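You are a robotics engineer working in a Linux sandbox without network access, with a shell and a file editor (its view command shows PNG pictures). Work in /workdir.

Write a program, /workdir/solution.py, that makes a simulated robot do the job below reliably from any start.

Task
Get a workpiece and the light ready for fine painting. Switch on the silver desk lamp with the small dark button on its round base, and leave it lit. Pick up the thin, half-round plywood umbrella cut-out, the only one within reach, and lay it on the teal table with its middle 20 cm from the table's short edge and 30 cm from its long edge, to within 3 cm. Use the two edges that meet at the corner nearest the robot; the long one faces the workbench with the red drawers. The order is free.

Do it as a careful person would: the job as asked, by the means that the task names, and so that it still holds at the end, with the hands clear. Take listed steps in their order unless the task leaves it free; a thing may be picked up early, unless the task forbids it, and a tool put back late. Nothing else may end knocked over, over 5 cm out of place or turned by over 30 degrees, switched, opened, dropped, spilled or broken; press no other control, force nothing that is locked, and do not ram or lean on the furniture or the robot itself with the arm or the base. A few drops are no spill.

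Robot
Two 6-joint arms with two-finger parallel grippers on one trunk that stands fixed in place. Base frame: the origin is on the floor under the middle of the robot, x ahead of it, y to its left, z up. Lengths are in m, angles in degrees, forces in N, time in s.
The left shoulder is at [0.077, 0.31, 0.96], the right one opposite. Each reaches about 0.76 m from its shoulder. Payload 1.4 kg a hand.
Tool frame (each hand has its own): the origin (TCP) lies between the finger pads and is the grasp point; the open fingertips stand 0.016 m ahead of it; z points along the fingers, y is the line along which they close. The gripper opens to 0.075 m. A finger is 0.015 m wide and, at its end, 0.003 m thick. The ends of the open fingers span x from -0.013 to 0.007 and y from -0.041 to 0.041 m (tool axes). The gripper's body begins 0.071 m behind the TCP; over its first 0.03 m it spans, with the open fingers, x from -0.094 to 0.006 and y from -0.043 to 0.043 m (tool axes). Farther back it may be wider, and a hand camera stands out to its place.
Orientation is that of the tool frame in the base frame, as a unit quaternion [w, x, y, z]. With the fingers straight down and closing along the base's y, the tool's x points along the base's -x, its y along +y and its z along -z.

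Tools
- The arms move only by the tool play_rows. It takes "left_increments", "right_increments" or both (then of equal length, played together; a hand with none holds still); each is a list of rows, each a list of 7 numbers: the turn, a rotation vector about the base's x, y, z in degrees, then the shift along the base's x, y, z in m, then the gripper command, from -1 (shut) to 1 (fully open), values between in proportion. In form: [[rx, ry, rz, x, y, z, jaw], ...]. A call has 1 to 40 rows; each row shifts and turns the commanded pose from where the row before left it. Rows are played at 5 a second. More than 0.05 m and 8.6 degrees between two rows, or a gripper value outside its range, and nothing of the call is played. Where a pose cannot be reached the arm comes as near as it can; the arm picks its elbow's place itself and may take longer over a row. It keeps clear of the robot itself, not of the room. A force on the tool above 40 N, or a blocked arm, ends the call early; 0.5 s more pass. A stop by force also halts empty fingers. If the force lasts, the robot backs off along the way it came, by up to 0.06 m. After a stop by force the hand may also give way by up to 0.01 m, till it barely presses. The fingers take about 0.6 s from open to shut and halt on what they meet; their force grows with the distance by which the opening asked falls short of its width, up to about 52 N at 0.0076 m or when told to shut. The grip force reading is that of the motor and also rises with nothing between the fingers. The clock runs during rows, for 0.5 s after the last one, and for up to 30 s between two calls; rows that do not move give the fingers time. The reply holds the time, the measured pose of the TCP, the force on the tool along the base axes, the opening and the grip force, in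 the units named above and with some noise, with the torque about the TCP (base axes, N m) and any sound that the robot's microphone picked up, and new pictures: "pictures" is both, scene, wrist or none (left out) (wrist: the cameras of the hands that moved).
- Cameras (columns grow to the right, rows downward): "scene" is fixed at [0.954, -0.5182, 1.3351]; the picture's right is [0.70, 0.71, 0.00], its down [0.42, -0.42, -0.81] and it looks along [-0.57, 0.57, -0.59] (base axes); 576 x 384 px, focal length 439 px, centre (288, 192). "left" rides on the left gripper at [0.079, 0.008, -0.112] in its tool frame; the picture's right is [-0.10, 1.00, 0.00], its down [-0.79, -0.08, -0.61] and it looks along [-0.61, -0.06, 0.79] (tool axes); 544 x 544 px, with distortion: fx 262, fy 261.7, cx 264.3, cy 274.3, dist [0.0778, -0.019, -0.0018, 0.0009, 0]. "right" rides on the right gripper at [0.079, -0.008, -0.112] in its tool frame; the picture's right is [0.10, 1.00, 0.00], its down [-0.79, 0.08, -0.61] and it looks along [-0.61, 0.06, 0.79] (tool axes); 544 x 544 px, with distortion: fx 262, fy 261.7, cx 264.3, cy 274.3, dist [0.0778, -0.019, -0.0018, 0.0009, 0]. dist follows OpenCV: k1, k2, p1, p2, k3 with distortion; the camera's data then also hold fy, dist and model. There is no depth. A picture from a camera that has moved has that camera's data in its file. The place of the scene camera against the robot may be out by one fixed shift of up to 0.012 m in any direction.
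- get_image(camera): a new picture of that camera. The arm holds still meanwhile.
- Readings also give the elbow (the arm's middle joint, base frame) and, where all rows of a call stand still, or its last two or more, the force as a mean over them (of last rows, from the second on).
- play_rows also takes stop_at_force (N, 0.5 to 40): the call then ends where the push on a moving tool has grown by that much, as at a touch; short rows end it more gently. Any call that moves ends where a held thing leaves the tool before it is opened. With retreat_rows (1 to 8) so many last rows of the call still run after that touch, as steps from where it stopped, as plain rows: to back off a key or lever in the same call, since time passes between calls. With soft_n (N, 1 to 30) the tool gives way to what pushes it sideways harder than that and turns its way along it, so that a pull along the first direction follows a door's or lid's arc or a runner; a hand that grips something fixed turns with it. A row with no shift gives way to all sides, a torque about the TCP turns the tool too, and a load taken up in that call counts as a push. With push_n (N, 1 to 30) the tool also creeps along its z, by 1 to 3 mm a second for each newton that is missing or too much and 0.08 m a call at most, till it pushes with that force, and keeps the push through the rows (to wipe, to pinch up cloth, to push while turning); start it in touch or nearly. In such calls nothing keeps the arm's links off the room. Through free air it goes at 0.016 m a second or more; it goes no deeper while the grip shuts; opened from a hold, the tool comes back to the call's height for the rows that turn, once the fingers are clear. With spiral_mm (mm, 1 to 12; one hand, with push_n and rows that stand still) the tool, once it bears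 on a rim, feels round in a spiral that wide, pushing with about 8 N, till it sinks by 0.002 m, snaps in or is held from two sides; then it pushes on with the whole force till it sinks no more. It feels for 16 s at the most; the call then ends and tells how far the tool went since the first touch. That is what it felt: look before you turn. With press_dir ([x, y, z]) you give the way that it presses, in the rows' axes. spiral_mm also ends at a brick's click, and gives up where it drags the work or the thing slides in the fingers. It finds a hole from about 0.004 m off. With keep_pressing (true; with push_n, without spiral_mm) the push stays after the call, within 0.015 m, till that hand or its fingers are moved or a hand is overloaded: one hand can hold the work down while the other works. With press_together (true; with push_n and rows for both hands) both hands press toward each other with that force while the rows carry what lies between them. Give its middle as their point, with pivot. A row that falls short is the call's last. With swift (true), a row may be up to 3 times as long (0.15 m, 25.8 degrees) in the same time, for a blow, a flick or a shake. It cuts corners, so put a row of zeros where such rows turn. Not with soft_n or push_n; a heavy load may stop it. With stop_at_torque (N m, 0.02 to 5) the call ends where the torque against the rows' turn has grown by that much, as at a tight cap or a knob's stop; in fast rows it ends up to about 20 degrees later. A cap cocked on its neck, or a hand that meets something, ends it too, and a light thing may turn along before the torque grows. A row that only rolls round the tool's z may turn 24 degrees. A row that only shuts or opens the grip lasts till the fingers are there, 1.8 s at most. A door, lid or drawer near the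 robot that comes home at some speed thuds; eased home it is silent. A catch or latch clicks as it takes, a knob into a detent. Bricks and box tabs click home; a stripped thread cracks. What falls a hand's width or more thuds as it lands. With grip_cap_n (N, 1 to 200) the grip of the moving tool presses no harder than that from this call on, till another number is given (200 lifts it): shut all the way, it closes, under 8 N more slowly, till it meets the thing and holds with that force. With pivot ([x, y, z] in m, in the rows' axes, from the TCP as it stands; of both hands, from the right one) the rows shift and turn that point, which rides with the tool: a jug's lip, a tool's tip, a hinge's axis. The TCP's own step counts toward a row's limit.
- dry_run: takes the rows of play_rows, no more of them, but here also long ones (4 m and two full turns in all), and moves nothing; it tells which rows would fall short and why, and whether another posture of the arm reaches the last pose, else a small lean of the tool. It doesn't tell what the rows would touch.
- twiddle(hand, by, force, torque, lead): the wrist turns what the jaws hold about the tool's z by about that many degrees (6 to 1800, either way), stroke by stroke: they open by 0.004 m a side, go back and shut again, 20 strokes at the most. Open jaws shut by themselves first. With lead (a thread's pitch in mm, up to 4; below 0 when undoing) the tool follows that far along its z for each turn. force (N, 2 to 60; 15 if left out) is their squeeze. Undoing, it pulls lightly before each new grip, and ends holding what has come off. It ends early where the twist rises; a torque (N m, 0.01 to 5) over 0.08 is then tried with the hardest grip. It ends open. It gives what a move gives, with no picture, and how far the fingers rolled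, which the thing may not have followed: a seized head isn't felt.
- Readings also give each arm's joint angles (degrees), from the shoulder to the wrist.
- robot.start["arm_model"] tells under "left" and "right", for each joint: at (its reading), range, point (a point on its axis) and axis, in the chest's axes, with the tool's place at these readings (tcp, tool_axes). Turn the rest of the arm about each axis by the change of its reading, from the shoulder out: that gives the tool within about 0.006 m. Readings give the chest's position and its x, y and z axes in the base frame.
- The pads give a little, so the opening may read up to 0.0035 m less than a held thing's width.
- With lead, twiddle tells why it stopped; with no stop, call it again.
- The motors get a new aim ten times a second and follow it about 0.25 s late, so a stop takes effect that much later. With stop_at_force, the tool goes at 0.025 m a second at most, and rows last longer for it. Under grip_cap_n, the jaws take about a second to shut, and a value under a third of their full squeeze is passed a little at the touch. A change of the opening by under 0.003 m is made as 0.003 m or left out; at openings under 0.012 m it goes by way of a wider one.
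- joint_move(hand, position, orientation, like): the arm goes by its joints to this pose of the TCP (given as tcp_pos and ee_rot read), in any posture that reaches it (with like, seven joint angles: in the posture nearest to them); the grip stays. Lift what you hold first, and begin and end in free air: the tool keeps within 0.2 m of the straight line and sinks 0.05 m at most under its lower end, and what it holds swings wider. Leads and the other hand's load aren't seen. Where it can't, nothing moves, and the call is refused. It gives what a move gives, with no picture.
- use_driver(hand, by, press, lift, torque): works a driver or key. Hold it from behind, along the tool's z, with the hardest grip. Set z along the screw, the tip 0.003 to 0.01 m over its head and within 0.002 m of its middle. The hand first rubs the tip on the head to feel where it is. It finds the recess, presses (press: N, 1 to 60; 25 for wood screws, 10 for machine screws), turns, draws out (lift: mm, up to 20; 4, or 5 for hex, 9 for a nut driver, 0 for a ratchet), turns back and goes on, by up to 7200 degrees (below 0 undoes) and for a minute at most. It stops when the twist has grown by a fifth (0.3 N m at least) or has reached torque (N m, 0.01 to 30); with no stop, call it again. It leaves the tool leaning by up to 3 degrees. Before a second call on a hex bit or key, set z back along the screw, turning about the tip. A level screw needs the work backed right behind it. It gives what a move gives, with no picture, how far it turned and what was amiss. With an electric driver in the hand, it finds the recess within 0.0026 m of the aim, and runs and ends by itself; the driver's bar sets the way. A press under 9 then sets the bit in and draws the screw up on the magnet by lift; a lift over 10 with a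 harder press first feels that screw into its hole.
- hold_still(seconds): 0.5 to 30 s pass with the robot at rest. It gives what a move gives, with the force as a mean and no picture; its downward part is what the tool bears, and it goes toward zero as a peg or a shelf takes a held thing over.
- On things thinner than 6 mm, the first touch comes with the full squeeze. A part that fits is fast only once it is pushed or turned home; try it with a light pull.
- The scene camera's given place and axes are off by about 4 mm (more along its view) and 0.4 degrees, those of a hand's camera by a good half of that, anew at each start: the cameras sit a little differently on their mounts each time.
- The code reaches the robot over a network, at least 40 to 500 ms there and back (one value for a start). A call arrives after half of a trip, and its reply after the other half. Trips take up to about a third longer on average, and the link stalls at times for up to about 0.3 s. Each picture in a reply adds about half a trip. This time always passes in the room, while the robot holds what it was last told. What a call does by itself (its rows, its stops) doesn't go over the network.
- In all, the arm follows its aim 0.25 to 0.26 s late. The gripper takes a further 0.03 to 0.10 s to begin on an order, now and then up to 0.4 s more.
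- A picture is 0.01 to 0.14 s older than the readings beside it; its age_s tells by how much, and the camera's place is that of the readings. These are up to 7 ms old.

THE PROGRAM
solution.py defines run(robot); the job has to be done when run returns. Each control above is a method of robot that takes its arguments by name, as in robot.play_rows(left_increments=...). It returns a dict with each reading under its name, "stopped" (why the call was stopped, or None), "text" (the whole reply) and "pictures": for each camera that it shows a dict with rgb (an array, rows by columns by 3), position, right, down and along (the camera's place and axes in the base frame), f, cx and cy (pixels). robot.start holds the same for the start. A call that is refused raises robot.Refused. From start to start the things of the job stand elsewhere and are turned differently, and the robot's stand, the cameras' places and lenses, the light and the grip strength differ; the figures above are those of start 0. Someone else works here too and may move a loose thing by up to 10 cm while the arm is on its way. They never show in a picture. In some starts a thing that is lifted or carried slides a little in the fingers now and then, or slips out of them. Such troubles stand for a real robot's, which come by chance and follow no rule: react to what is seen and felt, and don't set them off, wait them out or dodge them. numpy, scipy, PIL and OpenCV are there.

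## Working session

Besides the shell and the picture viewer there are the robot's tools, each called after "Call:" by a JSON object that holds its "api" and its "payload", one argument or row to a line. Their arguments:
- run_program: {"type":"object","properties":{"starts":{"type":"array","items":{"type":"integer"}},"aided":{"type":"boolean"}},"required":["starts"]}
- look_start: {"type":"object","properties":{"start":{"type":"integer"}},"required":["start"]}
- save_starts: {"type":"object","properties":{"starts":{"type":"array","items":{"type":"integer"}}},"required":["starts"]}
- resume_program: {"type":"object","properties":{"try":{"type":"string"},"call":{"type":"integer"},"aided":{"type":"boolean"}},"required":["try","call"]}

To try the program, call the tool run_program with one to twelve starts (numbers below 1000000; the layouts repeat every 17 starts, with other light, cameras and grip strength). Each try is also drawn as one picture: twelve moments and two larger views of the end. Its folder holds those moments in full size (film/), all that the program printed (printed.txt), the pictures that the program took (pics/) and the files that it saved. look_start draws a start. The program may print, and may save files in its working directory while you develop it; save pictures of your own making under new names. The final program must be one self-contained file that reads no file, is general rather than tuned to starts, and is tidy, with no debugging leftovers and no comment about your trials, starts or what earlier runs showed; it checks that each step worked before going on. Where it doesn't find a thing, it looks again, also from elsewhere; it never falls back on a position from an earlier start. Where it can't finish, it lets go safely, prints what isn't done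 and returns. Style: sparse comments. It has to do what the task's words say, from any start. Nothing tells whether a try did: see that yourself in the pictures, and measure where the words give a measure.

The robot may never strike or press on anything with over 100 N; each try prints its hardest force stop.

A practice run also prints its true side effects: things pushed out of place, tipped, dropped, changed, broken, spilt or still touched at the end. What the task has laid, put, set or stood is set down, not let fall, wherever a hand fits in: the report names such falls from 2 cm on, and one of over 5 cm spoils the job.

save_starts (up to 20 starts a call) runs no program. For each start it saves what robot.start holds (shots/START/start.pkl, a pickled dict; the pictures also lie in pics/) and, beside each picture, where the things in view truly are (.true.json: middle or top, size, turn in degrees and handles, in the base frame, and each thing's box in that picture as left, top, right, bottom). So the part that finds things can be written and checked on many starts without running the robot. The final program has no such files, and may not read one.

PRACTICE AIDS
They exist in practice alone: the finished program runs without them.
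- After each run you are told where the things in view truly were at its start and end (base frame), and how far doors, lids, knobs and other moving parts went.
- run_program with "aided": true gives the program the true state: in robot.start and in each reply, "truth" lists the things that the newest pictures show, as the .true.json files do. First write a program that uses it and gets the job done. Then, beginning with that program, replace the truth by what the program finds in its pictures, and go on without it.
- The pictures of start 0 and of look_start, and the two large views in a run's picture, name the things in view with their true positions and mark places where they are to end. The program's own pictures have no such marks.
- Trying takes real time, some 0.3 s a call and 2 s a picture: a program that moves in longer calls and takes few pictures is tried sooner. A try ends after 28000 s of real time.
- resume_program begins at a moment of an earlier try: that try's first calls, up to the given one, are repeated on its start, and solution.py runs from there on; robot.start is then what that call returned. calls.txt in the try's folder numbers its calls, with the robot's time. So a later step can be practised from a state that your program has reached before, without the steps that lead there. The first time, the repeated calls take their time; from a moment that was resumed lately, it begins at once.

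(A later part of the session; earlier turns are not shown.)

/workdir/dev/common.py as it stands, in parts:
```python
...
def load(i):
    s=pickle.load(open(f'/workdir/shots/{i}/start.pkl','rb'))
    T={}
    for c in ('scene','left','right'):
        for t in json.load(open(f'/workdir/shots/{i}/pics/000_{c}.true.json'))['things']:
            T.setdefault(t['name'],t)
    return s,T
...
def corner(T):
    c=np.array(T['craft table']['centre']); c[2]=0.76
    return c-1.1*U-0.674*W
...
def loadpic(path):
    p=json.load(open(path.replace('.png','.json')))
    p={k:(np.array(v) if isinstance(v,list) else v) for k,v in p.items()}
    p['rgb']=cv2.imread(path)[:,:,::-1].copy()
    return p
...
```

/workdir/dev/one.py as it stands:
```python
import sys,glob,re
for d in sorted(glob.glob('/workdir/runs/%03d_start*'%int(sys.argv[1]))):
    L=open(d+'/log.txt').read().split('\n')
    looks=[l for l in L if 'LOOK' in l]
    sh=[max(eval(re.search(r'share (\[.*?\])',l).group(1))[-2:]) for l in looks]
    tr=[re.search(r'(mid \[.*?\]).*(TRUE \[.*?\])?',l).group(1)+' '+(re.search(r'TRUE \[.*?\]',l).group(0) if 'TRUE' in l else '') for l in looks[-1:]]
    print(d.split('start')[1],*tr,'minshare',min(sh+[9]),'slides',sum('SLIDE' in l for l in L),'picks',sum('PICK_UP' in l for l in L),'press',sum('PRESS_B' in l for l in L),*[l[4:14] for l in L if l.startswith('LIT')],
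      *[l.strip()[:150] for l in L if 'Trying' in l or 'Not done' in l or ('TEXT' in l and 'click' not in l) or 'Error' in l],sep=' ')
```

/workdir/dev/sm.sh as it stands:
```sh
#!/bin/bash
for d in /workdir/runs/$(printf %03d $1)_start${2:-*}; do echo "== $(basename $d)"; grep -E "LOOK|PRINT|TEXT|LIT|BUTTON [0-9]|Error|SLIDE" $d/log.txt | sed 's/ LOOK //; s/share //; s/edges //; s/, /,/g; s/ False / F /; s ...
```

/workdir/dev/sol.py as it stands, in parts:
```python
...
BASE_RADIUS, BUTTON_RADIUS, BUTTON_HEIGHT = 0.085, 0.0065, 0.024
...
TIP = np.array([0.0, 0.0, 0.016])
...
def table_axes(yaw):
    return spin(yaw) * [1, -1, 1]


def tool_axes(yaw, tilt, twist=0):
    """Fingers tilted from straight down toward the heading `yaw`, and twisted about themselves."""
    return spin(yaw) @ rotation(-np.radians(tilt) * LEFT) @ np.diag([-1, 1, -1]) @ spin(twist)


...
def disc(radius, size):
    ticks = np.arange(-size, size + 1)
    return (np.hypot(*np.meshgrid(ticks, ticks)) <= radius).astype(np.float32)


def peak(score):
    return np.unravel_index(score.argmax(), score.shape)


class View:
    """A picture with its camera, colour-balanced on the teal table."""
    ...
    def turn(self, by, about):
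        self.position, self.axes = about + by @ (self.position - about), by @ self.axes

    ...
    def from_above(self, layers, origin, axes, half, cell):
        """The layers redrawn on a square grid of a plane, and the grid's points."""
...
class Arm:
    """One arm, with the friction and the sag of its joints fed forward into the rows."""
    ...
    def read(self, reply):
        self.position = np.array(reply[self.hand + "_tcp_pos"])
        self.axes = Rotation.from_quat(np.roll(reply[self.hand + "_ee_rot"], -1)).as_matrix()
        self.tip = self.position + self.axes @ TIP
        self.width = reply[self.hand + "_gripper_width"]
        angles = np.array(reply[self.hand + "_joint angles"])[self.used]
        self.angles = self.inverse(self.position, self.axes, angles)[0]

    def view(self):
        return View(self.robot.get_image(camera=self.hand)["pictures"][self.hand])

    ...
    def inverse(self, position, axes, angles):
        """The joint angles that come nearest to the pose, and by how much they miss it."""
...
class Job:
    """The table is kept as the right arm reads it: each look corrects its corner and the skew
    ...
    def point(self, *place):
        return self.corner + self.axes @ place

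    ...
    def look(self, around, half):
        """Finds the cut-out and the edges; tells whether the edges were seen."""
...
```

Call:
{"api": "run_program", "payload": {
  "starts": [3,4,6,8,9,11,12,13,14,15,16,146],
  "aided": true
}}

```text
start 3: the program ran to its end; ended at 99 s after 50 calls; force stops 0; side effects: none; picture: runs/025_start3/film.png
truly, at the start (base frame, m): desk lamp switch middle [0.368, 0.108, 0.782], slid to -0.0 (shut 0.0, open 0.002); wooden umbrella middle [0.6, -0.154, 0.761], turned 45.0 degrees; craft table middle [1.461, 0.377, 0.739], turned 45.0 degrees; desk lamp middle [0.431, 0.05, 0.988], turned 80.0 degrees; desk lamp cord middle [0.511, 0.241, 0.768]; desk lamp plug middle [0.588, 0.331, 0.845], turned 45.0 degrees; art brush middle [0.747, -0.149, 0.853], turned 44.0 degrees; art brush middle [0.756, -0.158, 0.853], turned 46.0 degrees; ink pad middle [0.707, -0.283, 0.768], turned 45.0 degrees; brush pot middle [0.764, -0.142, 0.818], turned 45.0 degrees; water jug middle [0.778, 0.042, 0.865], turned -115.0 degrees; glue bottle middle [0.785, 0.219, 0.847], turned 55.0 degrees
truly, at the end (base frame, m): desk lamp switch middle [0.368, 0.108, 0.782], slid to -0.0 (shut 0.0, open 0.002); wooden umbrella middle [0.55, 0.007, 0.761], turned 43.0 degrees; craft table middle [1.461, 0.377, 0.739], turned 45.0 degrees; desk lamp middle [0.431, 0.05, 0.988], turned 80.0 degrees; desk lamp cord middle [0.511, 0.241, 0.768]; desk lamp plug middle [0.588, 0.331, 0.845], turned 45.0 degrees; art brush middle [0.747, -0.149, 0.853], turned 43.0 degrees; art brush middle [0.756, -0.158, 0.853], turned 47.0 degrees; brush pot middle [0.764, -0.142, 0.818], turned 45.0 degrees; ink pad middle [0.707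, -0.283, 0.768], turned 45.0 degrees; glue bottle middle [0.785, 0.219, 0.847], turned 55.0 degrees; water jug middle [0.778, 0.042, 0.865], turned -115.0 degrees
truly, parts that move: desk lamp switch slides from 0 (shut) to 2 (open) mm: -0 at the start, -0 to 0.8 on the way, -0 at the end
The cut-out lies 19.2 cm from the short edge and 28.9 cm from the long edge.
The lamp is lit.

start 4: the program ran to its end; ended at 101 s after 59 calls; force stops 0; side effects: none; picture: runs/025_start4/film.png
truly, at the start (base frame, m): desk lamp switch middle [0.368, 0.108, 0.782], slid to -0.0 (shut 0.0, open 0.002); wooden umbrella middle [0.592, -0.17, 0.761], turned 45.0 degrees; craft table middle [1.461, 0.377, 0.739], turned 45.0 degrees; desk lamp middle [0.431, 0.05, 0.988], turned 80.0 degrees; desk lamp cord middle [0.511, 0.241, 0.768]; desk lamp plug middle [0.588, 0.331, 0.845], turned 45.0 degrees; water jug middle [0.778, 0.042, 0.865], turned -115.0 degrees; glue bottle middle [0.785, 0.219, 0.847], turned 55.0 degrees
truly, at the end (base frame, m): desk lamp switch middle [0.368, 0.108, 0.782], slid to -0.0 (shut 0.0, open 0.002); wooden umbrella middle [0.558, -0.003, 0.761], turned 46.0 degrees; craft table middle [1.461, 0.377, 0.739], turned 45.0 degrees; desk lamp middle [0.431, 0.05, 0.988], turned 80.0 degrees; desk lamp cord middle [0.511, 0.241, 0.768]; desk lamp plug middle [0.588, 0.331, 0.845], turned 45.0 degrees; art brush middle [0.747, -0.149, 0.853], turned 43.0 degrees; art brush middle [0.756, -0.158, 0.853], turned 47.0 degrees; brush pot middle [0.764, -0.142, 0.818], turned 45.0 degrees; ink pad middle [0.707, -0.283, 0.768], turned 45.0 degrees; glue bottle middle [0.785, 0.219, 0.847], turned 55.0 degrees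; water jug middle [0.778, 0.042, 0.865], turned -115.0 degrees
truly, parts that move: desk lamp switch slides from 0 (shut) to 2 (open) mm: -0 at the start, -0 to 1 on the way, -0 at the end
The cut-out lies 19.0 cm from the short edge and 30.2 cm from the long edge.
The lamp is lit.

start 6: the program ran to its end; ended at 91 s after 50 calls; force stops 0; side effects: none; picture: runs/025_start6/film.png
truly, at the start (base frame, m): desk lamp switch middle [0.333, 0.143, 0.782], slid to -0.0 (shut 0.0, open 0.002); wooden umbrella middle [0.593, -0.103, 0.761], turned 45.0 degrees; craft table middle [1.426, 0.413, 0.739], turned 45.0 degrees; desk lamp middle [0.395, 0.085, 0.988], turned 80.0 degrees; desk lamp cord middle [0.475, 0.277, 0.768]; desk lamp plug middle [0.553, 0.366, 0.845], turned 45.0 degrees; art brush middle [0.712, -0.114, 0.853], turned 44.0 degrees; art brush middle [0.721, -0.123, 0.853], turned 46.0 degrees; ink pad middle [0.672, -0.248, 0.768], turned 45.0 degrees; brush pot middle [0.728, -0.106, 0.818], turned 45.0 degrees; water jug middle [0.742, 0.078, 0.865], turned -115.0 degrees; glue bottle middle [0.75, 0.254, 0.847], turned 55.0 degrees
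truly, at the end (base frame, m): desk lamp switch middle [0.333, 0.143, 0.782], slid to -0.0 (shut 0.0, open 0.002); wooden umbrella middle [0.529, 0.044, 0.761], turned 44.0 degrees; craft table middle [1.426, 0.413, 0.739], turned 45.0 degrees; desk lamp middle [0.395, 0.085, 0.988], turned 80.0 degrees; desk lamp cord middle [0.475, 0.277, 0.768]; desk lamp plug middle [0.553, 0.366, 0.845], turned 45.0 degrees; art brush middle [0.712, -0.114, 0.853], turned 43.0 degrees; art brush middle [0.721, -0.123, 0.853], turned 47.0 degrees; brush pot middle [0.728, -0.106, 0.818], turned 45.0 degrees; ink pad middle [0.672, -0.248, 0.768], turned 45.0 degrees; glue bottle middle [0.75, 0.254, 0.847], turned 55.0 degrees; water jug middle [0.742, 0.078, 0.865], turned -115.0 degrees; ball of twine middle [0.728, 0.417, 0.795], turned 45.0 degrees
truly, parts that move: desk lamp switch slides from 0 (shut) to 2 (open) mm: -0 at the start, -0 to 1.6 on the way, -0 at the end
The cut-out lies 20.3 cm from the short edge and 30.0 cm from the long edge.
The lamp is lit.

start 8: the program ran to its end; ended at 88 s after 50 calls; force stops 0; side effects: none; picture: runs/025_start8/film.png
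truly, at the start (base frame, m): desk lamp switch middle [0.333, 0.143, 0.782], slid to -0.0 (shut 0.0, open 0.002); wooden umbrella middle [0.552, -0.163, 0.761], turned 45.0 degrees; craft table middle [1.426, 0.413, 0.739], turned 45.0 degrees; desk lamp middle [0.395, 0.085, 0.988], turned 80.0 degrees; desk lamp cord middle [0.475, 0.277, 0.768]; desk lamp plug middle [0.553, 0.366, 0.845], turned 45.0 degrees; art brush middle [0.712, -0.114, 0.853], turned 44.0 degrees; art brush middle [0.721, -0.123, 0.853], turned 46.0 degrees; water jug middle [0.742, 0.078, 0.865], turned -115.0 degrees; glue bottle middle [0.75, 0.254, 0.847], turned 55.0 degrees; ink pad middle [0.672, -0.248, 0.768], turned 45.0 degrees; brush pot middle [0.728, -0.106, 0.818], turned 45.0 degrees
truly, at the end (base frame, m): desk lamp switch middle [0.333, 0.143, 0.782], slid to -0.0 (shut 0.0, open 0.002); wooden umbrella middle [0.515, 0.041, 0.761], turned 44.0 degrees; craft table middle [1.426, 0.413, 0.739], turned 45.0 degrees; desk lamp middle [0.395, 0.085, 0.988], turned 80.0 degrees; desk lamp cord middle [0.475, 0.277, 0.768]; desk lamp plug middle [0.553, 0.366, 0.845], turned 45.0 degrees; art brush middle [0.712, -0.114, 0.853], turned 43.0 degrees; art brush middle [0.721, -0.123, 0.853], turned 47.0 degrees; brush pot middle [0.728, -0.106, 0.818], turned 45.0 degrees; ink pad middle [0.672, -0.248, 0.768], turned 45.0 degrees; glue bottle middle [0.75, 0.254, 0.847], turned 55.0 degrees; water jug middle [0.742, 0.078, 0.865], turned -115.0 degrees; ball of twine middle [0.728, 0.417, 0.795], turned 45.0 degrees
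truly, parts that move: desk lamp switch slides from 0 (shut) to 2 (open) mm: -0 at the start, -0 to 0.9 on the way, -0 at the end
The cut-out lies 19.1 cm from the short edge and 29.0 cm from the long edge.
The lamp is lit.

start 9: the program ran to its end; ended at 119 s after 68 calls; force stops 0; side effects: none; picture: runs/025_start9/film.png
truly, at the start (base frame, m): desk lamp switch middle [0.332, 0.144, 0.782], slid to -0.0 (shut 0.0, open 0.002); wooden umbrella middle [0.603, -0.082, 0.761], turned 45.0 degrees; craft table middle [1.426, 0.413, 0.739], turned 45.0 degrees; desk lamp cord middle [0.475, 0.277, 0.768]; desk lamp plug middle [0.553, 0.366, 0.845], turned 45.0 degrees; desk lamp middle [0.395, 0.085, 0.988], turned 80.0 degrees; glue bottle middle [0.75, 0.255, 0.847], turned 55.0 degrees; ball of twine middle [0.728, 0.417, 0.795], turned 45.0 degrees; art brush middle [0.712, -0.114, 0.853], turned 44.0 degrees; art brush middle [0.721, -0.123, 0.853], turned 46.0 degrees; water jug middle [0.742, 0.078, 0.865], turned -115.0 degrees; brush pot middle [0.728, -0.106, 0.818], turned 45.0 degrees; ink pad middle [0.672, -0.248, 0.768], turned 45.0 degrees
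truly, at the end (base frame, m): desk lamp switch middle [0.332, 0.144, 0.782], slid to -0.0 (shut 0.0, open 0.002); wooden umbrella middle [0.528, 0.046, 0.761], turned 52.0 degrees; craft table middle [1.426, 0.413, 0.739], turned 45.0 degrees; desk lamp middle [0.395, 0.085, 0.988], turned 80.0 degrees; desk lamp cord middle [0.475, 0.277, 0.768]; desk lamp plug middle [0.553, 0.366, 0.845], turned 45.0 degrees; art brush middle [0.712, -0.114, 0.853], turned 43.0 degrees; art brush middle [0.721, -0.123, 0.853], turned 47.0 degrees; brush pot middle [0.728, -0.106, 0.818], turned 45.0 degrees; ink pad middle [0.672, -0.248, 0.768], turned 45.0 degrees; glue bottle middle [0.75, 0.255, 0.847], turned 55.0 degrees; water jug middle [0.742, 0.078, 0.865], turned -115.0 degrees; ball of twine middle [0.728, 0.417, 0.795], turned 45.0 degrees
truly, parts that move: desk lamp switch slides from 0 (shut) to 2 (open) mm: -0 at the start, -0 to 1.6 on the way, -0 at the end
Trying again: the cut-out is not seen lying flat.
The cut-out lies 20.4 cm from the short edge and 29.9 cm from the long edge.
The lamp is lit.

start 11: the program ran to its end; ended at 68 s after 33 calls; force stops 0; side effects: none; picture: runs/025_start11/film.png
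truly, at the start (base frame, m): desk lamp switch middle [0.333, 0.143, 0.782], slid to -0.0 (shut 0.0, open 0.002); wooden umbrella middle [0.569, -0.159, 0.761], turned 45.0 degrees; craft table middle [1.426, 0.413, 0.739], turned 45.0 degrees; desk lamp cord middle [0.475, 0.277, 0.768]; desk lamp plug middle [0.553, 0.366, 0.845], turned 45.0 degrees; desk lamp middle [0.395, 0.085, 0.988], turned 80.0 degrees; art brush middle [0.712, -0.114, 0.853], turned 44.0 degrees; art brush middle [0.721, -0.123, 0.853], turned 46.0 degrees; glue bottle middle [0.75, 0.254, 0.847], turned 55.0 degrees; ink pad middle [0.672, -0.248, 0.768], turned 45.0 degrees; ball of twine middle [0.728, 0.417, 0.795], turned 45.0 degrees; brush pot middle [0.728, -0.106, 0.818], turned 45.0 degrees; water jug middle [0.742, 0.078, 0.865], turned -115.0 degrees
truly, at the end (base frame, m): desk lamp switch middle [0.333, 0.143, 0.782], slid to -0.0 (shut 0.0, open 0.002); wooden umbrella middle [0.521, 0.037, 0.761], turned 44.0 degrees; craft table middle [1.426, 0.413, 0.739], turned 45.0 degrees; desk lamp plug middle [0.553, 0.366, 0.845], turned 45.0 degrees; desk lamp cord middle [0.475, 0.277, 0.768]; desk lamp middle [0.395, 0.085, 0.988], turned 80.0 degrees; art brush middle [0.712, -0.114, 0.853], turned 43.0 degrees; art brush middle [0.721, -0.123, 0.853], turned 47.0 degrees; ball of twine middle [0.728, 0.417, 0.795], turned 45.0 degrees; glue bottle middle [0.75, 0.254, 0.847], turned 55.0 degrees; brush pot middle [0.728, -0.106, 0.818], turned 45.0 degrees; ink pad middle [0.672, -0.248, 0.768], turned 45.0 degrees; water jug middle [0.742, 0.078, 0.865], turned -115.0 degrees
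truly, parts that move: desk lamp switch slides from 0 (shut) to 2 (open) mm: -0 at the start, -0 to -0 on the way, -0 at the end
The cut-out lies 19.2 cm from the short edge and 29.7 cm from the long edge.
Trying again: the left hand cannot reach.
Not done: the lamp, since the left hand cannot reach.

start 12: the program ran to its end; ended at 87 s after 49 calls; force stops 0; side effects: none; picture: runs/025_start12/film.png
truly, at the start (base frame, m): desk lamp switch middle [0.368, 0.108, 0.782], slid to -0.0 (shut 0.0, open 0.002); wooden umbrella middle [0.588, -0.187, 0.761], turned 45.0 degrees; craft table middle [1.461, 0.377, 0.739], turned 45.0 degrees; desk lamp middle [0.431, 0.05, 0.988], turned 80.0 degrees; desk lamp cord middle [0.511, 0.241, 0.768]; desk lamp plug middle [0.588, 0.331, 0.845], turned 45.0 degrees; art brush middle [0.747, -0.149, 0.853], turned 44.0 degrees; art brush middle [0.756, -0.158, 0.853], turned 46.0 degrees; ink pad middle [0.707, -0.283, 0.768], turned 45.0 degrees; glue bottle middle [0.785, 0.219, 0.847], turned 55.0 degrees; water jug middle [0.778, 0.042, 0.865], turned -115.0 degrees
truly, at the end (base frame, m): desk lamp switch middle [0.368, 0.108, 0.782], slid to -0.0 (shut 0.0, open 0.002); wooden umbrella middle [0.551, 0.009, 0.761], turned 44.0 degrees; craft table middle [1.461, 0.377, 0.739], turned 45.0 degrees; desk lamp middle [0.431, 0.05, 0.988], turned 80.0 degrees; desk lamp cord middle [0.511, 0.241, 0.768]; desk lamp plug middle [0.588, 0.331, 0.845], turned 45.0 degrees; art brush middle [0.747, -0.149, 0.853], turned 43.0 degrees; art brush middle [0.756, -0.158, 0.853], turned 47.0 degrees; brush pot middle [0.764, -0.142, 0.818], turned 45.0 degrees; ink pad middle [0.707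, -0.283, 0.768], turned 45.0 degrees; glue bottle middle [0.785, 0.219, 0.847], turned 55.0 degrees; water jug middle [0.778, 0.042, 0.865], turned -115.0 degrees; ball of twine middle [0.764, 0.382, 0.795], turned 45.0 degrees
truly, parts that move: desk lamp switch slides from 0 (shut) to 2 (open) mm: -0 at the start, -0 to 1.3 on the way, -0 at the end
The cut-out lies 19.3 cm from the short edge and 28.9 cm from the long edge.
The lamp is lit.

start 13: the program ran to its end; ended at 93 s after 50 calls; force stops 0; side effects: none; picture: runs/025_start13/film.png
truly, at the start (base frame, m): desk lamp switch middle [0.403, 0.143, 0.782], slid to -0.0 (shut 0.0, open 0.002); wooden umbrella middle [0.643, -0.122, 0.761], turned 45.0 degrees; craft table middle [1.496, 0.413, 0.739], turned 45.0 degrees; desk lamp middle [0.466, 0.085, 0.988], turned 80.0 degrees; desk lamp cord middle [0.546, 0.277, 0.768]; desk lamp plug middle [0.624, 0.366, 0.845], turned 45.0 degrees; art brush middle [0.782, -0.114, 0.853], turned 44.0 degrees; art brush middle [0.791, -0.123, 0.853], turned 46.0 degrees; ink pad middle [0.743, -0.248, 0.768], turned 45.0 degrees
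truly, at the end (base frame, m): desk lamp switch middle [0.403, 0.143, 0.782], slid to -0.0 (shut 0.0, open 0.002); wooden umbrella middle [0.599, 0.05, 0.761], turned 47.0 degrees; craft table middle [1.496, 0.413, 0.739], turned 45.0 degrees; desk lamp middle [0.466, 0.085, 0.988], turned 80.0 degrees; desk lamp cord middle [0.546, 0.277, 0.768]; desk lamp plug middle [0.624, 0.366, 0.845], turned 45.0 degrees; art brush middle [0.782, -0.114, 0.853], turned 43.0 degrees; art brush middle [0.791, -0.123, 0.853], turned 47.0 degrees; brush pot middle [0.799, -0.106, 0.818], turned 45.0 degrees; ink pad middle [0.743, -0.248, 0.768], turned 45.0 degrees; glue bottle middle [0.82, 0.254, 0.847], turned 55.0 degrees; water jug middle [0.813, 0.078, 0.865], turned -115.0 degrees; ball of twine middle [0.799, 0.417, 0.795], turned 45.0 degrees
truly, parts that move: desk lamp switch slides from 0 (shut) to 2 (open) mm: -0 at the start, -0 to 1.9 on the way, -0 at the end
The cut-out lies 20.7 cm from the short edge and 29.4 cm from the long edge.
The lamp is lit.

start 14: the program ran to its end; ended at 102 s after 61 calls; force stops 0; side effects: none; picture: runs/025_start14/film.png
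truly, at the start (base frame, m): desk lamp switch middle [0.368, 0.108, 0.782], slid to -0.0 (shut 0.0, open 0.002); wooden umbrella middle [0.576, -0.185, 0.761], turned 45.0 degrees; craft table middle [1.461, 0.377, 0.739], turned 45.0 degrees; desk lamp middle [0.431, 0.05, 0.988], turned 80.0 degrees; desk lamp cord middle [0.511, 0.241, 0.768]; desk lamp plug middle [0.588, 0.331, 0.845], turned 45.0 degrees
truly, at the end (base frame, m): desk lamp switch middle [0.368, 0.108, 0.782], slid to -0.0 (shut 0.0, open 0.002); wooden umbrella middle [0.563, 0.008, 0.761], turned 45.0 degrees; craft table middle [1.461, 0.377, 0.739], turned 45.0 degrees; desk lamp middle [0.431, 0.05, 0.988], turned 80.0 degrees; desk lamp cord middle [0.511, 0.241, 0.768]; desk lamp plug middle [0.588, 0.331, 0.845], turned 45.0 degrees; art brush middle [0.747, -0.149, 0.853], turned 43.0 degrees; art brush middle [0.756, -0.158, 0.853], turned 47.0 degrees; brush pot middle [0.764, -0.142, 0.818], turned 45.0 degrees; ink pad middle [0.707, -0.283, 0.768], turned 45.0 degrees; glue bottle middle [0.785, 0.219, 0.847], turned 55.0 degrees; water jug middle [0.778, 0.042, 0.865], turned -115.0 degrees; ball of twine middle [0.764, 0.382, 0.795], turned 45.0 degrees
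truly, parts that move: desk lamp switch slides from 0 (shut) to 2 (open) mm: -0 at the start, -0 to 2 on the way, -0 at the end
The cut-out lies 20.2 cm from the short edge and 29.9 cm from the long edge.
The lamp is lit.

start 15: the program ran to its end; ended at 89 s after 49 calls; force stops 0; side effects: none; picture: runs/025_start15/film.png
truly, at the start (base frame, m): desk lamp switch middle [0.333, 0.143, 0.782], slid to -0.0 (shut 0.0, open 0.002); wooden umbrella middle [0.576, -0.112, 0.761], turned 45.0 degrees; craft table middle [1.426, 0.413, 0.739], turned 45.0 degrees; desk lamp middle [0.395, 0.085, 0.988], turned 80.0 degrees; desk lamp cord middle [0.475, 0.277, 0.768]; desk lamp plug middle [0.553, 0.366, 0.845], turned 45.0 degrees; glue bottle middle [0.75, 0.254, 0.847], turned 55.0 degrees; water jug middle [0.742, 0.078, 0.865], turned -115.0 degrees
truly, at the end (base frame, m): desk lamp switch middle [0.333, 0.143, 0.782], slid to -0.0 (shut 0.0, open 0.002); wooden umbrella middle [0.539, 0.049, 0.761], turned 47.0 degrees; craft table middle [1.426, 0.413, 0.739], turned 45.0 degrees; desk lamp middle [0.395, 0.085, 0.988], turned 80.0 degrees; desk lamp cord middle [0.475, 0.277, 0.768]; desk lamp plug middle [0.553, 0.366, 0.845], turned 45.0 degrees; art brush middle [0.712, -0.114, 0.853], turned 43.0 degrees; art brush middle [0.721, -0.123, 0.853], turned 47.0 degrees; brush pot middle [0.728, -0.106, 0.818], turned 45.0 degrees; ink pad middle [0.672, -0.248, 0.768], turned 45.0 degrees; glue bottle middle [0.75, 0.254, 0.847], turned 55.0 degrees; water jug middle [0.742, 0.078, 0.865], turned -115.0 degrees
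truly, parts that move: desk lamp switch slides from 0 (shut) to 2 (open) mm: -0 at the start, -0 to 1 on the way, -0 at the end
The cut-out lies 21.3 cm from the short edge and 30.3 cm from the long edge.
The lamp is lit.

start 16: the program ran to its end; ended at 70 s after 34 calls; force stops 0; side effects: none; picture: runs/025_start16/film.png
truly, at the start (base frame, m): desk lamp switch middle [0.333, 0.143, 0.782], slid to -0.0 (shut 0.0, open 0.002); wooden umbrella middle [0.552, -0.159, 0.761], turned 45.0 degrees; craft table middle [1.426, 0.413, 0.739], turned 45.0 degrees; desk lamp middle [0.395, 0.085, 0.988], turned 80.0 degrees; desk lamp cord middle [0.475, 0.277, 0.768]; desk lamp plug middle [0.553, 0.366, 0.845], turned 45.0 degrees; water jug middle [0.742, 0.078, 0.865], turned -115.0 degrees; glue bottle middle [0.75, 0.254, 0.847], turned 55.0 degrees; art brush middle [0.712, -0.114, 0.853], turned 44.0 degrees; ball of twine middle [0.728, 0.417, 0.795], turned 45.0 degrees; art brush middle [0.721, -0.123, 0.853], turned 46.0 degrees; ink pad middle [0.672, -0.248, 0.768], turned 45.0 degrees
truly, at the end (base frame, m): desk lamp switch middle [0.333, 0.143, 0.782], slid to -0.0 (shut 0.0, open 0.002); wooden umbrella middle [0.515, 0.035, 0.761], turned 44.0 degrees; craft table middle [1.426, 0.413, 0.739], turned 45.0 degrees; desk lamp middle [0.395, 0.085, 0.988], turned 80.0 degrees; desk lamp cord middle [0.475, 0.277, 0.768]; desk lamp plug middle [0.553, 0.366, 0.845], turned 45.0 degrees; art brush middle [0.712, -0.114, 0.853], turned 43.0 degrees; glue bottle middle [0.75, 0.254, 0.847], turned 55.0 degrees; art brush middle [0.721, -0.123, 0.853], turned 47.0 degrees; water jug middle [0.742, 0.078, 0.865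], turned -115.0 degrees; brush pot middle [0.728, -0.106, 0.818], turned 45.0 degrees; ball of twine middle [0.728, 0.417, 0.795], turned 45.0 degrees; ink pad middle [0.672, -0.248, 0.768], turned 45.0 degrees
truly, parts that move: desk lamp switch slides from 0 (shut) to 2 (open) mm: -0 at the start, -0 to -0 on the way, -0 at the end
The cut-out lies 18.7 cm from the short edge and 29.5 cm from the long edge.
Trying again: the left hand cannot reach.
Not done: the lamp, since the left hand cannot reach.

start 146: the program ran to its end; ended at 99 s after 50 calls; force stops 0; side effects: none; picture: runs/025_start146/film.png
truly, at the start (base frame, m): desk lamp switch middle [0.368, 0.037, 0.782], slid to -0.0 (shut 0.0, open 0.002); wooden umbrella middle [0.583, -0.261, 0.761], turned 45.0 degrees; craft table middle [1.461, 0.307, 0.739], turned 45.0 degrees; desk lamp middle [0.431, -0.021, 0.988], turned 80.0 degrees; desk lamp plug middle [0.588, 0.26, 0.845], turned 45.0 degrees; brush pot middle [0.764, -0.212, 0.818], turned 45.0 degrees; desk lamp cord middle [0.511, 0.171, 0.768]; ink pad middle [0.707, -0.354, 0.768], turned 45.0 degrees
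truly, at the end (base frame, m): desk lamp switch middle [0.368, 0.037, 0.782], slid to -0.0 (shut 0.0, open 0.002); wooden umbrella middle [0.555, -0.065, 0.761], turned 45.0 degrees; craft table middle [1.461, 0.307, 0.739], turned 45.0 degrees; desk lamp middle [0.431, -0.021, 0.988], turned 80.0 degrees; desk lamp cord middle [0.511, 0.171, 0.768]; desk lamp plug middle [0.588, 0.26, 0.845], turned 45.0 degrees; art brush middle [0.747, -0.22, 0.853], turned 43.0 degrees; art brush middle [0.756, -0.229, 0.853], turned 47.0 degrees; brush pot middle [0.764, -0.212, 0.818], turned 45.0 degrees; ink pad middle [0.707, -0.354, 0.768], turned 45.0 degrees; glue bottle middle [0.785, 0.148, 0.847], turned 55.0 degrees; water jug middle [0.778, -0.028, 0.865], turned -115.0 degrees
truly, parts that move: desk lamp switch slides from 0 (shut) to 2 (open) mm: -0 at the start, -0 to 2 on the way, -0 at the end
The cut-out lies 19.4 cm from the short edge and 29.4 cm from the long edge.
The lamp is lit.
```

```bash
cd /workdir; python dev/one.py 25
```

```text
11 mid [192 297] TRUE [194 300 1] minshare 0.7 slides 1 picks 1 press 0 PRINT Trying again: the left hand cannot reach. PRINT Not done: the lamp, since the left hand cannot reach.
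12 mid [193 289] TRUE [196 291 1] minshare 0.71 slides 1 picks 1 press 1 True 0.75 
13 mid [207 294] TRUE [209 296 1] minshare 0.8 slides 1 picks 1 press 1 True 0.76 
14 mid [202 299] TRUE [204 300 1] minshare 0.47 slides 2 picks 1 press 1 True 0.76 
146 mid [194 294] TRUE [196 296 1] minshare 0.55 slides 1 picks 1 press 1 True 0.74 
15 mid [213 303] TRUE [215 304 1] minshare 0.77 slides 1 picks 1 press 1 True 0.75 
16 mid [187 295] TRUE [189 297 1] minshare 0.71 slides 1 picks 1 press 0 PRINT Trying again: the left hand cannot reach. PRINT Not done: the lamp, since the left hand cannot reach.
3 mid [192 289] TRUE [194 291 1] minshare 0.8 slides 1 picks 1 press 1 True 0.76 
4 mid [190 302] TRUE [193 304 1] minshare 0.59 slides 2 picks 1 press 1 True 0.74 
6 mid [203 300] TRUE [205 301 1] minshare 0.82 slides 1 picks 1 press 1 True 0.77 
8 mid [191 290] TRUE [193 293 1] minshare 0.75 slides 1 picks 1 press 1 True 0.76 
9 mid [204 299] TRUE [206 299 1] minshare 0.77 slides 2 picks 1 press 1 True 0.78  PRINT Trying again: the cut-out is not seen lying flat.
```

```bash
cd /workdir; tail -7 runs/025_start11/log.txt | cut -c1-170; tail -5 runs/025_start16/log.txt | cut -c1-170; for s in 14 4 146 9; do dev/sm.sh 25 $s | grep -v -E "BUTTON|LIT|click|PRINT The"; done; cd dev; cat > t13.py <<'E'
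from common import *
import sol
from sol import *
class R: pass
for i in range(17):
    s,T=load(i);r=R();r.start=s;a=Arm(r,'left');c=corner(T);base=c+0.081*U+0.092*W;ax=tool_axes(-81,24,-80)
    out=[]
    for off in ([0.05,0.09,0.125],[0.05,0.13,0.165],[0.04,0.04,0.08],[0.04,0.04,0.024]):
        q,e=a.inverse(base+off-ax@TIP,ax,a.angles);out.append('%s %.3f'%(q.round(0),e))
    if i in (0,1,2,3,10,11,16): print(i,a.angles.round(0),*out,sep='|')
E
python t13.py
```

```text
 LOOK 30 share [0.0, 0.83] edges [538, 67] True mid [192 297] y-1.1 TRUE [194 300 1] y-1.0 t0 skew [-2.4 -0.8  3.4] dc [-4 -1 4]
PRINT The cut-out lies 19.2 cm from the short edge and 29.7 cm from the long edge.
   31 l at [329 -7 180] err [-1 -1 -3] rot [0.  0.2 0. ] F [-3.9, -0.8, -0.2] w 0.0000 sag [-0.   0.  -0.4  0.3 -0.  -0. ]  
   32 r at [-31 299 188] err [-1 -1 -2] rot [-0.4  0.1  0.3] F [-1.2, 0.0, 1.6] w 0.0000 sag [-0.1 -0.1 -0.2  0.1  0.   0.1]  
BASE [399 285 0]
PRINT Trying again: the left hand cannot reach.
PRINT Not done: the lamp, since the left hand cannot reach.
   32 l at [263 82 181] err [2 -0 0] rot [ 0.  -0.3  0.3] F [4.5, -0.1, 1.3] w 0.0000 sag [ 0.1  0.1 -0.   0.2 -0.  -0.1]  
   33 r at [-29 299 186] err [1 -1 -4] rot [-0.5  0.9 -0.1] F [-3.2, -1.2, -1.7] w 0.0000 sag [ 0.  -0.4  0.1 -0.2 -0.1 -0.1]  
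BASE [399 273 0]
PRINT Trying again: the left hand cannot reach.
PRINT Not done: the lamp, since the left hand cannot reach.
== 025_start14
2 [0.0,0.97] [513,78] T mid [76 449] y0.0 TRUE [77 446 1] y0.0 t0 skew [-0.2  4.5 -0.1] dc [10 -3 3]
4 [0.02,0.47] [359] T mid [154 386] y-3.4 TRUE [155 390 1] y-1.0 t0 skew [ 4.4  5.3 -1.9] dc [8 1 11]
6 [0.9,0.89] [205] T mid [149 383] y-5.0 TRUE [155 390 1] y-1.0 t0 skew [ 1.1  3.8 -4.5] dc [12 2 11]
SLIDE [-104 0]
13 [0.94,0.94] [275] T mid [54 387] y-1.5 TRUE [56 390 1] y-1.0 t0 skew [ 1.2  3.9 -0.7] dc [5 -1 9]
15 [0.95,0.94] [303] T mid [54 388] y-1.5 TRUE [56 390 1] y-1.0 t0 skew [ 1.   3.8 -0.6] dc [5 -1 9]
17 [0.8,0.8] [249] T mid [53 388] y-1.8 TRUE [56 390 1] y-1.0 t0 skew [ 1.   4.  -0.8] dc [5 -1 9]
SLIDE [-10 0]
25 [0.98,0.98] [310] T mid [46 387] y-1.9 TRUE [48 390 1] y-1.0 t0 skew [ 1.1  3.9 -0.7] dc [5 -1 9]
27 [0.92,0.92] [238] T mid [44 393] y-1.7 TRUE [48 390 1] y-1.0 t0 skew [ 2.4  3.2 -0.1] dc [0 -2 4]
42 [0.0,0.74] [538,64] T mid [202 299] y-0.8 TRUE [204 300 1] y0.0 t0 skew [-0.1  3.9 -0.5] dc [10 1 10]
== 025_start4
2 [0.0,0.98] [538,73] T mid [98 449] y-0.1 TRUE [99 446 1] y0.0 t0 skew [-0.6  0.1 -1.1] dc [-10 3 -1]
4 [0.91,0.9] [299] T mid [96 436] y-1.2 TRUE [99 446 1] y0.0 t0 skew [ 0.4  0.1 -2.3] dc [-5 4 1]
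6 [0.14,0.59] [258] T mid [192 442] y0.8 TRUE [195 451 1] y3.0 t0 skew [ 0.8  0.3 -2.8] dc [-5 5 1]
SLIDE [-150 0]
13 [0.8,0.8] [260] T mid [74 442] y1.3 TRUE [77 453 1] y2.0 t0 skew [ 0.5 -0.1 -2.1] dc [-4 5 2]
15 [0.8,0.8] [279] T mid [74 442] y1.4 TRUE [77 453 1] y2.0 t0 skew [ 0.3 -0.2 -2. ] dc [-4 5 2]
17 [0.73,0.73] [264] T mid [73 444] y1.2 TRUE [77 453 1] y2.0 t0 skew [ 0.2 -0.2 -2. ] dc [-5 5 2]
SLIDE [-31 0]
24 [0.88,0.88] [329] T mid [42 443] y1.2 TRUE [45 455 1] y2.0 t0 skew [ 0.5 -0.1 -2. ] dc [-4 5 2]
26 [0.92,0.92] [223] T mid [42 449] y1.1 TRUE [45 455 1] y2.0 t0 skew [ 0.1  1.  -1.2] dc [-15 4 2]
41 [0.0,0.82] [535,78] T mid [190 302] y-0.1 TRUE [193 304 1] y1.0 t0 skew [-0.4 -0.2 -1.5] dc [-9 7 4]
== 025_start146
2 [0.0,0.98] [538,83] T mid [76 457] y-0.0 TRUE [78 455 1] y0.0 t0 skew [1.7 1.2 3. ] dc [-1 -3 0]
4 [0.78,0.78] [335] T mid [75 459] y-0.9 TRUE [78 455 1] y0.0 t0 skew [1.6 2.3 2.4] dc [-1 -2 6]
6 [0.17,0.55] [366] T mid [164 459] y-1.7 TRUE [166 451 1] y0.0 t0 skew [2.5 3.3 1.7] dc [-3 -1 4]
SLIDE [-121 0]
14 [0.94,0.94] [348] T mid [50 454] y-0.2 TRUE [52 451 1] y1.0 t0 skew [1.8 2.3 2.6] dc [-2 -1 7]
16 [0.95,0.95] [274] T mid [48 452] y0.2 TRUE [52 451 1] y1.0 t0 skew [ 1.6 -1.3  2.4] dc [-3 -1 0]
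31 [0.0,0.81] [538,86] T mid [194 294] y-1.2 TRUE [196 296 1] y0.0 t0 skew [1.7 1.1 2.7] dc [-0 1 4]
== 025_start9
2 [0.0,0.96] [538,69] T mid [168 446] y0.0 TRUE [168 442 1] y0.0 t0 skew [ 1.2  0.7 -1.2] dc [4 -2 -4]
4 [0.94,0.94] [229] T mid [166 445] y-1.1 TRUE [168 442 1] y0.0 t0 skew [ 2.7  0.7 -2.2] dc [-2 -1 -6]
PRINT Trying again: the cut-out is not seen lying flat.
9 [0.02,0.37,0.02,0.92] [538,72] T mid [194 344] y8.1 TRUE [194 345 1] y9.0 t0 skew [ 1.   0.6 -1.6] dc [2 3 -2]
11 [0.98,0.98] [187] T mid [192 345] y7.3 TRUE [194 345 1] y9.0 t0 skew [ 2.5  0.3 -2.5] dc [1 4 -4]
13 [0.87,0.87] [161] T mid [192 344] y5.0 TRUE [194 345 1] y9.0 t0 skew [ 2.7  0.5 -4.9] dc [1 7 -4]
SLIDE [-152 20]
21 [0.93,0.93] [194] T mid [73 358] y6.5 TRUE [75 361 1] y8.0 t0 skew [ 2.4  0.2 -2.7] dc [-0 5 -5]
23 [0.94,0.93] [182] T mid [74 358] y7.2 TRUE [75 361 1] y8.0 t0 skew [ 2.5  0.2 -2.1] dc [-1 5 -5]
25 [0.77,0.77] [193] T mid [72 360] y6.0 TRUE [75 361 1] y8.0 t0 skew [ 2.6  0.1 -3. ] dc [-0 5 -5]
SLIDE [-32 20]
33 [0.93,0.93] [275] T mid [44 381] y7.0 TRUE [45 384 1] y8.0 t0 skew [ 2.8  0.  -1.6] dc [-2 4 -5]
35 [0.92,0.92] [228] T mid [42 385] y7.1 TRUE [45 384 1] y8.0 t0 skew [ 1.8  0.5 -0.5] dc [1 2 -5]
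50 [0.0,0.8] [538,76] T mid [204 299] y6.2 TRUE [206 299 1] y7.0 t0 skew [ 1.3  0.5 -1.5] dc [3 2 -1]
0|[-30.   5.  96.  78.  90. -30.]|[ 9. 35. 80. 57. 67. 10.] 0.000|[ 4. 33. 74. 68. 67.  4.] 0.000|[16. 37. 87. 45. 68. 17.] 0.000|[16. 42. 92. 35. 68. 17.] 0.000
1|[17. 35. 66. 79. 90. 17.]|[ 5. 26. 93. 54. 67.  5.] 0.000|[-1. 25. 86. 66. 66. -1.] 0.000|[ 12.  28. 101.  41.  68.  13.] 0.000|[ 12.  35. 106.  30.  68.  13.] 0.000
2|[20. 18. 81. 80. 90. 19.]|[  6.  12. 113.  49.  67.   6.] 0.000|[ -1.  10. 106.  61.  66.  -2.] 0.000|[ 15.  15. 120.  34.  68.  16.] 0.000|[ 15.  23. 125.  22.  68.  16.] 0.000
3|[23. 23. 85. 72. 90. 22.]|[ 11.  19. 103.  49.  68.  12.] 0.000|[ 5. 17. 97. 60. 67.  5.] 0.000|[ 19.  23. 109.  36.  69.  20.] 0.000|[ 19.  30. 114.  24.  69.  20.] 0.000
10|[ 0.  4. 99. 77. 90. -0.]|[22. 22. 99. 46. 70. 23.] 0.000|[16. 18. 95. 56. 68. 17.] 0.000|[ 29.  28. 102.  35.  71.  31.] 0.000|[ 29.  34. 107.  24.  71.  31.] 0.000
11|[ 0. 24. 83. 73. 90. -0.]|[  6.  12. 113.  49.  67.   6.] 0.000|[ -1.  10. 106.  61.  66.  -2.] 0.000|[ 15.  15. 120.  34.  68.  16.] 0.000|[ 15.  23. 125.  22.  68.  16.] 0.000
16|[15. 32. 72. 77. 90. 15.]|[  6.  12. 113.  49.  67.   6.] 0.000|[ -1.  10. 106.  61.  66.  -2.] 0.000|[ 15.  15. 120.  34.  68.  16.] 0.000|[ 15.  23. 125.  22.  68.  16.] 0.000
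```

```bash
cd /workdir; python - <<'E'
import cv2,glob,numpy as np
ims=[]
for s in (11,16):
    f=sorted(glob.glob(f'runs/025_start{s}/pics/*_right.png'))[-1];ims.append(cv2.imread(f))
cv2.imwrite('out/a.png',np.hstack(ims))
E
```

```text
(no output)
```

View /workdir/out/a.png

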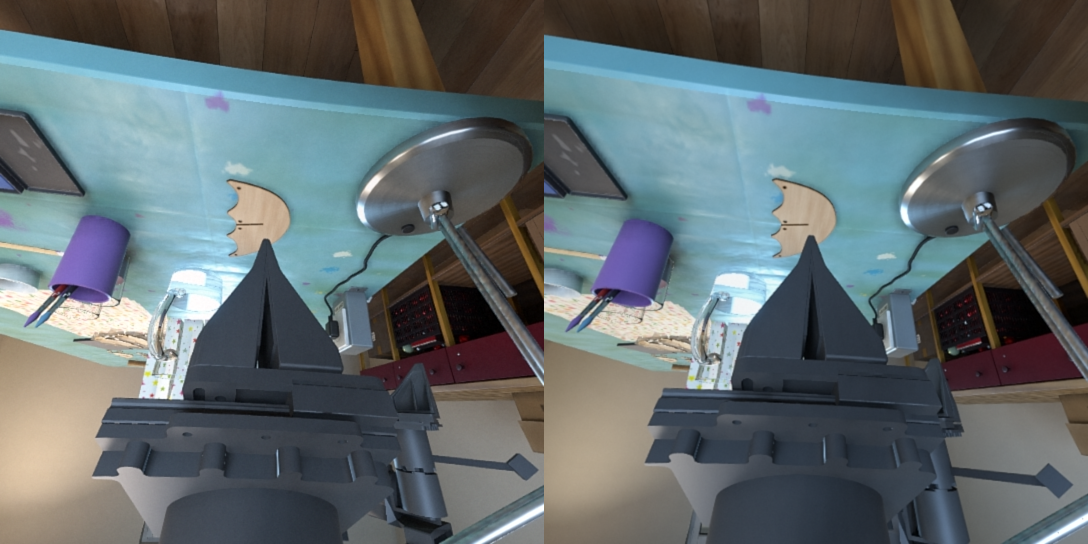

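```bash
cd /workdir/dev; cat > mk.py <<'E'
from common import *
import sol,re,os
from sol import *
class R: pass
out=[]
for d in sorted(glob.glob('/workdir/runs/02[3-9]_start*')+glob.glob('/workdir/runs/0[3-9]?_start*')):
    n=int(d.split('start')[1]);s,T=load(n%17);c=corner(T)
    fs=[f for f in sorted(glob.glob(d+'/pics/*_right.png'))[1:] if loadpic(f)['position'][2]>0.97]
    lit='is lit' in open(d+'/printed.txt').read()
    for f in (fs[0],fs[-2] if lit else fs[-1]):
        r=R();r.start=s;j=Job(r);j.yaw=45;j.axes=table_axes(45);j.corner=c
        v=View(loadpic(f));j.right.view=lambda:v;j.right.position=j.point(-0.03,0.3,0.19)
        j.look((0.15,0.38),0.22);v=View(loadpic(f));v.turn(j.skew,j.right.position)
        out.append((f,v.position,v.axes,j.corner))
pickle.dump(out,open('surveys.pkl','wb'));print(len(out))
E
python mk.py; cat > t14.py <<'E'
from common import *
from sol import *
def base(view,corner,axes):
    cell=0.003
    (teal,seen),points=view.from_above([view.teal,np.ones_like(view.teal)],corner+axes@[0.15,0.15,0.012],axes,0.26,cell)
    on_table=(((points-corner)@axes)[...,:2]>0).all(2)
    hidden=(1-teal)*seen*on_table
    def shifted(image,radius,angle):
        return np.roll(image,np.round(-radius/cell*np.array([np.sin(angle),np.cos(angle)])).astype(int),(0,1))
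    rim=np.mean([shifted(hidden,BASE_RADIUS-0.012,a)*shifted(teal,BASE_RADIUS+0.012,a) for a in np.radians(range(0,360,6))],0)
    body=disc(BASE_RADIUS/cell-3,30)
    score=rim*cv2.filter2D(hidden,-1,body/body.sum())**2
    n=35
    score,points=score[n:-n,n:-n],points[n:-n,n:-n]
    p=points[peak(score)];s2=(score*(norm(points-p,axis=2)>0.05)).max()
    return p,score.max(),s2
res=[]
for f,p,A,c in pickle.load(open('surveys.pkl','rb')):
    v=View(loadpic(f));v.position,v.axes=p,A
    b,s1,s2=base(v,c,table_axes(45));res.append([*((b-c)@table_axes(45))[:2]*1000,s1,s2])
res=np.array(res);print(res.min(0),res.max(0),res.mean(0))
E
python t14.py
```

```text
38
[78.     96.      0.3357  0.0858] [ 84.     102.       0.6117   0.1473] [82.7368 99.4737  0.4444  0.1003]
```

```bash
cd /workdir/dev; for d in 0.005 0.007 0.009; do sed "s/BASE_RADIUS-0.012/BASE_RADIUS-$d/; s/BASE_RADIUS+0.012/BASE_RADIUS+$d/" t14.py > t14b.py; python t14b.py; done
```

```text
[78.     90.      0.295   0.0445] [84.     93.      0.5051  0.0718] [79.4211 91.6579  0.3952  0.0537]
[75.     93.      0.2987  0.0535] [84.     96.      0.5646  0.0797] [79.1842 94.1053  0.4168  0.0653]
[78.     87.      0.3197  0.0597] [87.     99.      0.5967  0.1031] [80.7632 95.2105  0.4373  0.0788]
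```

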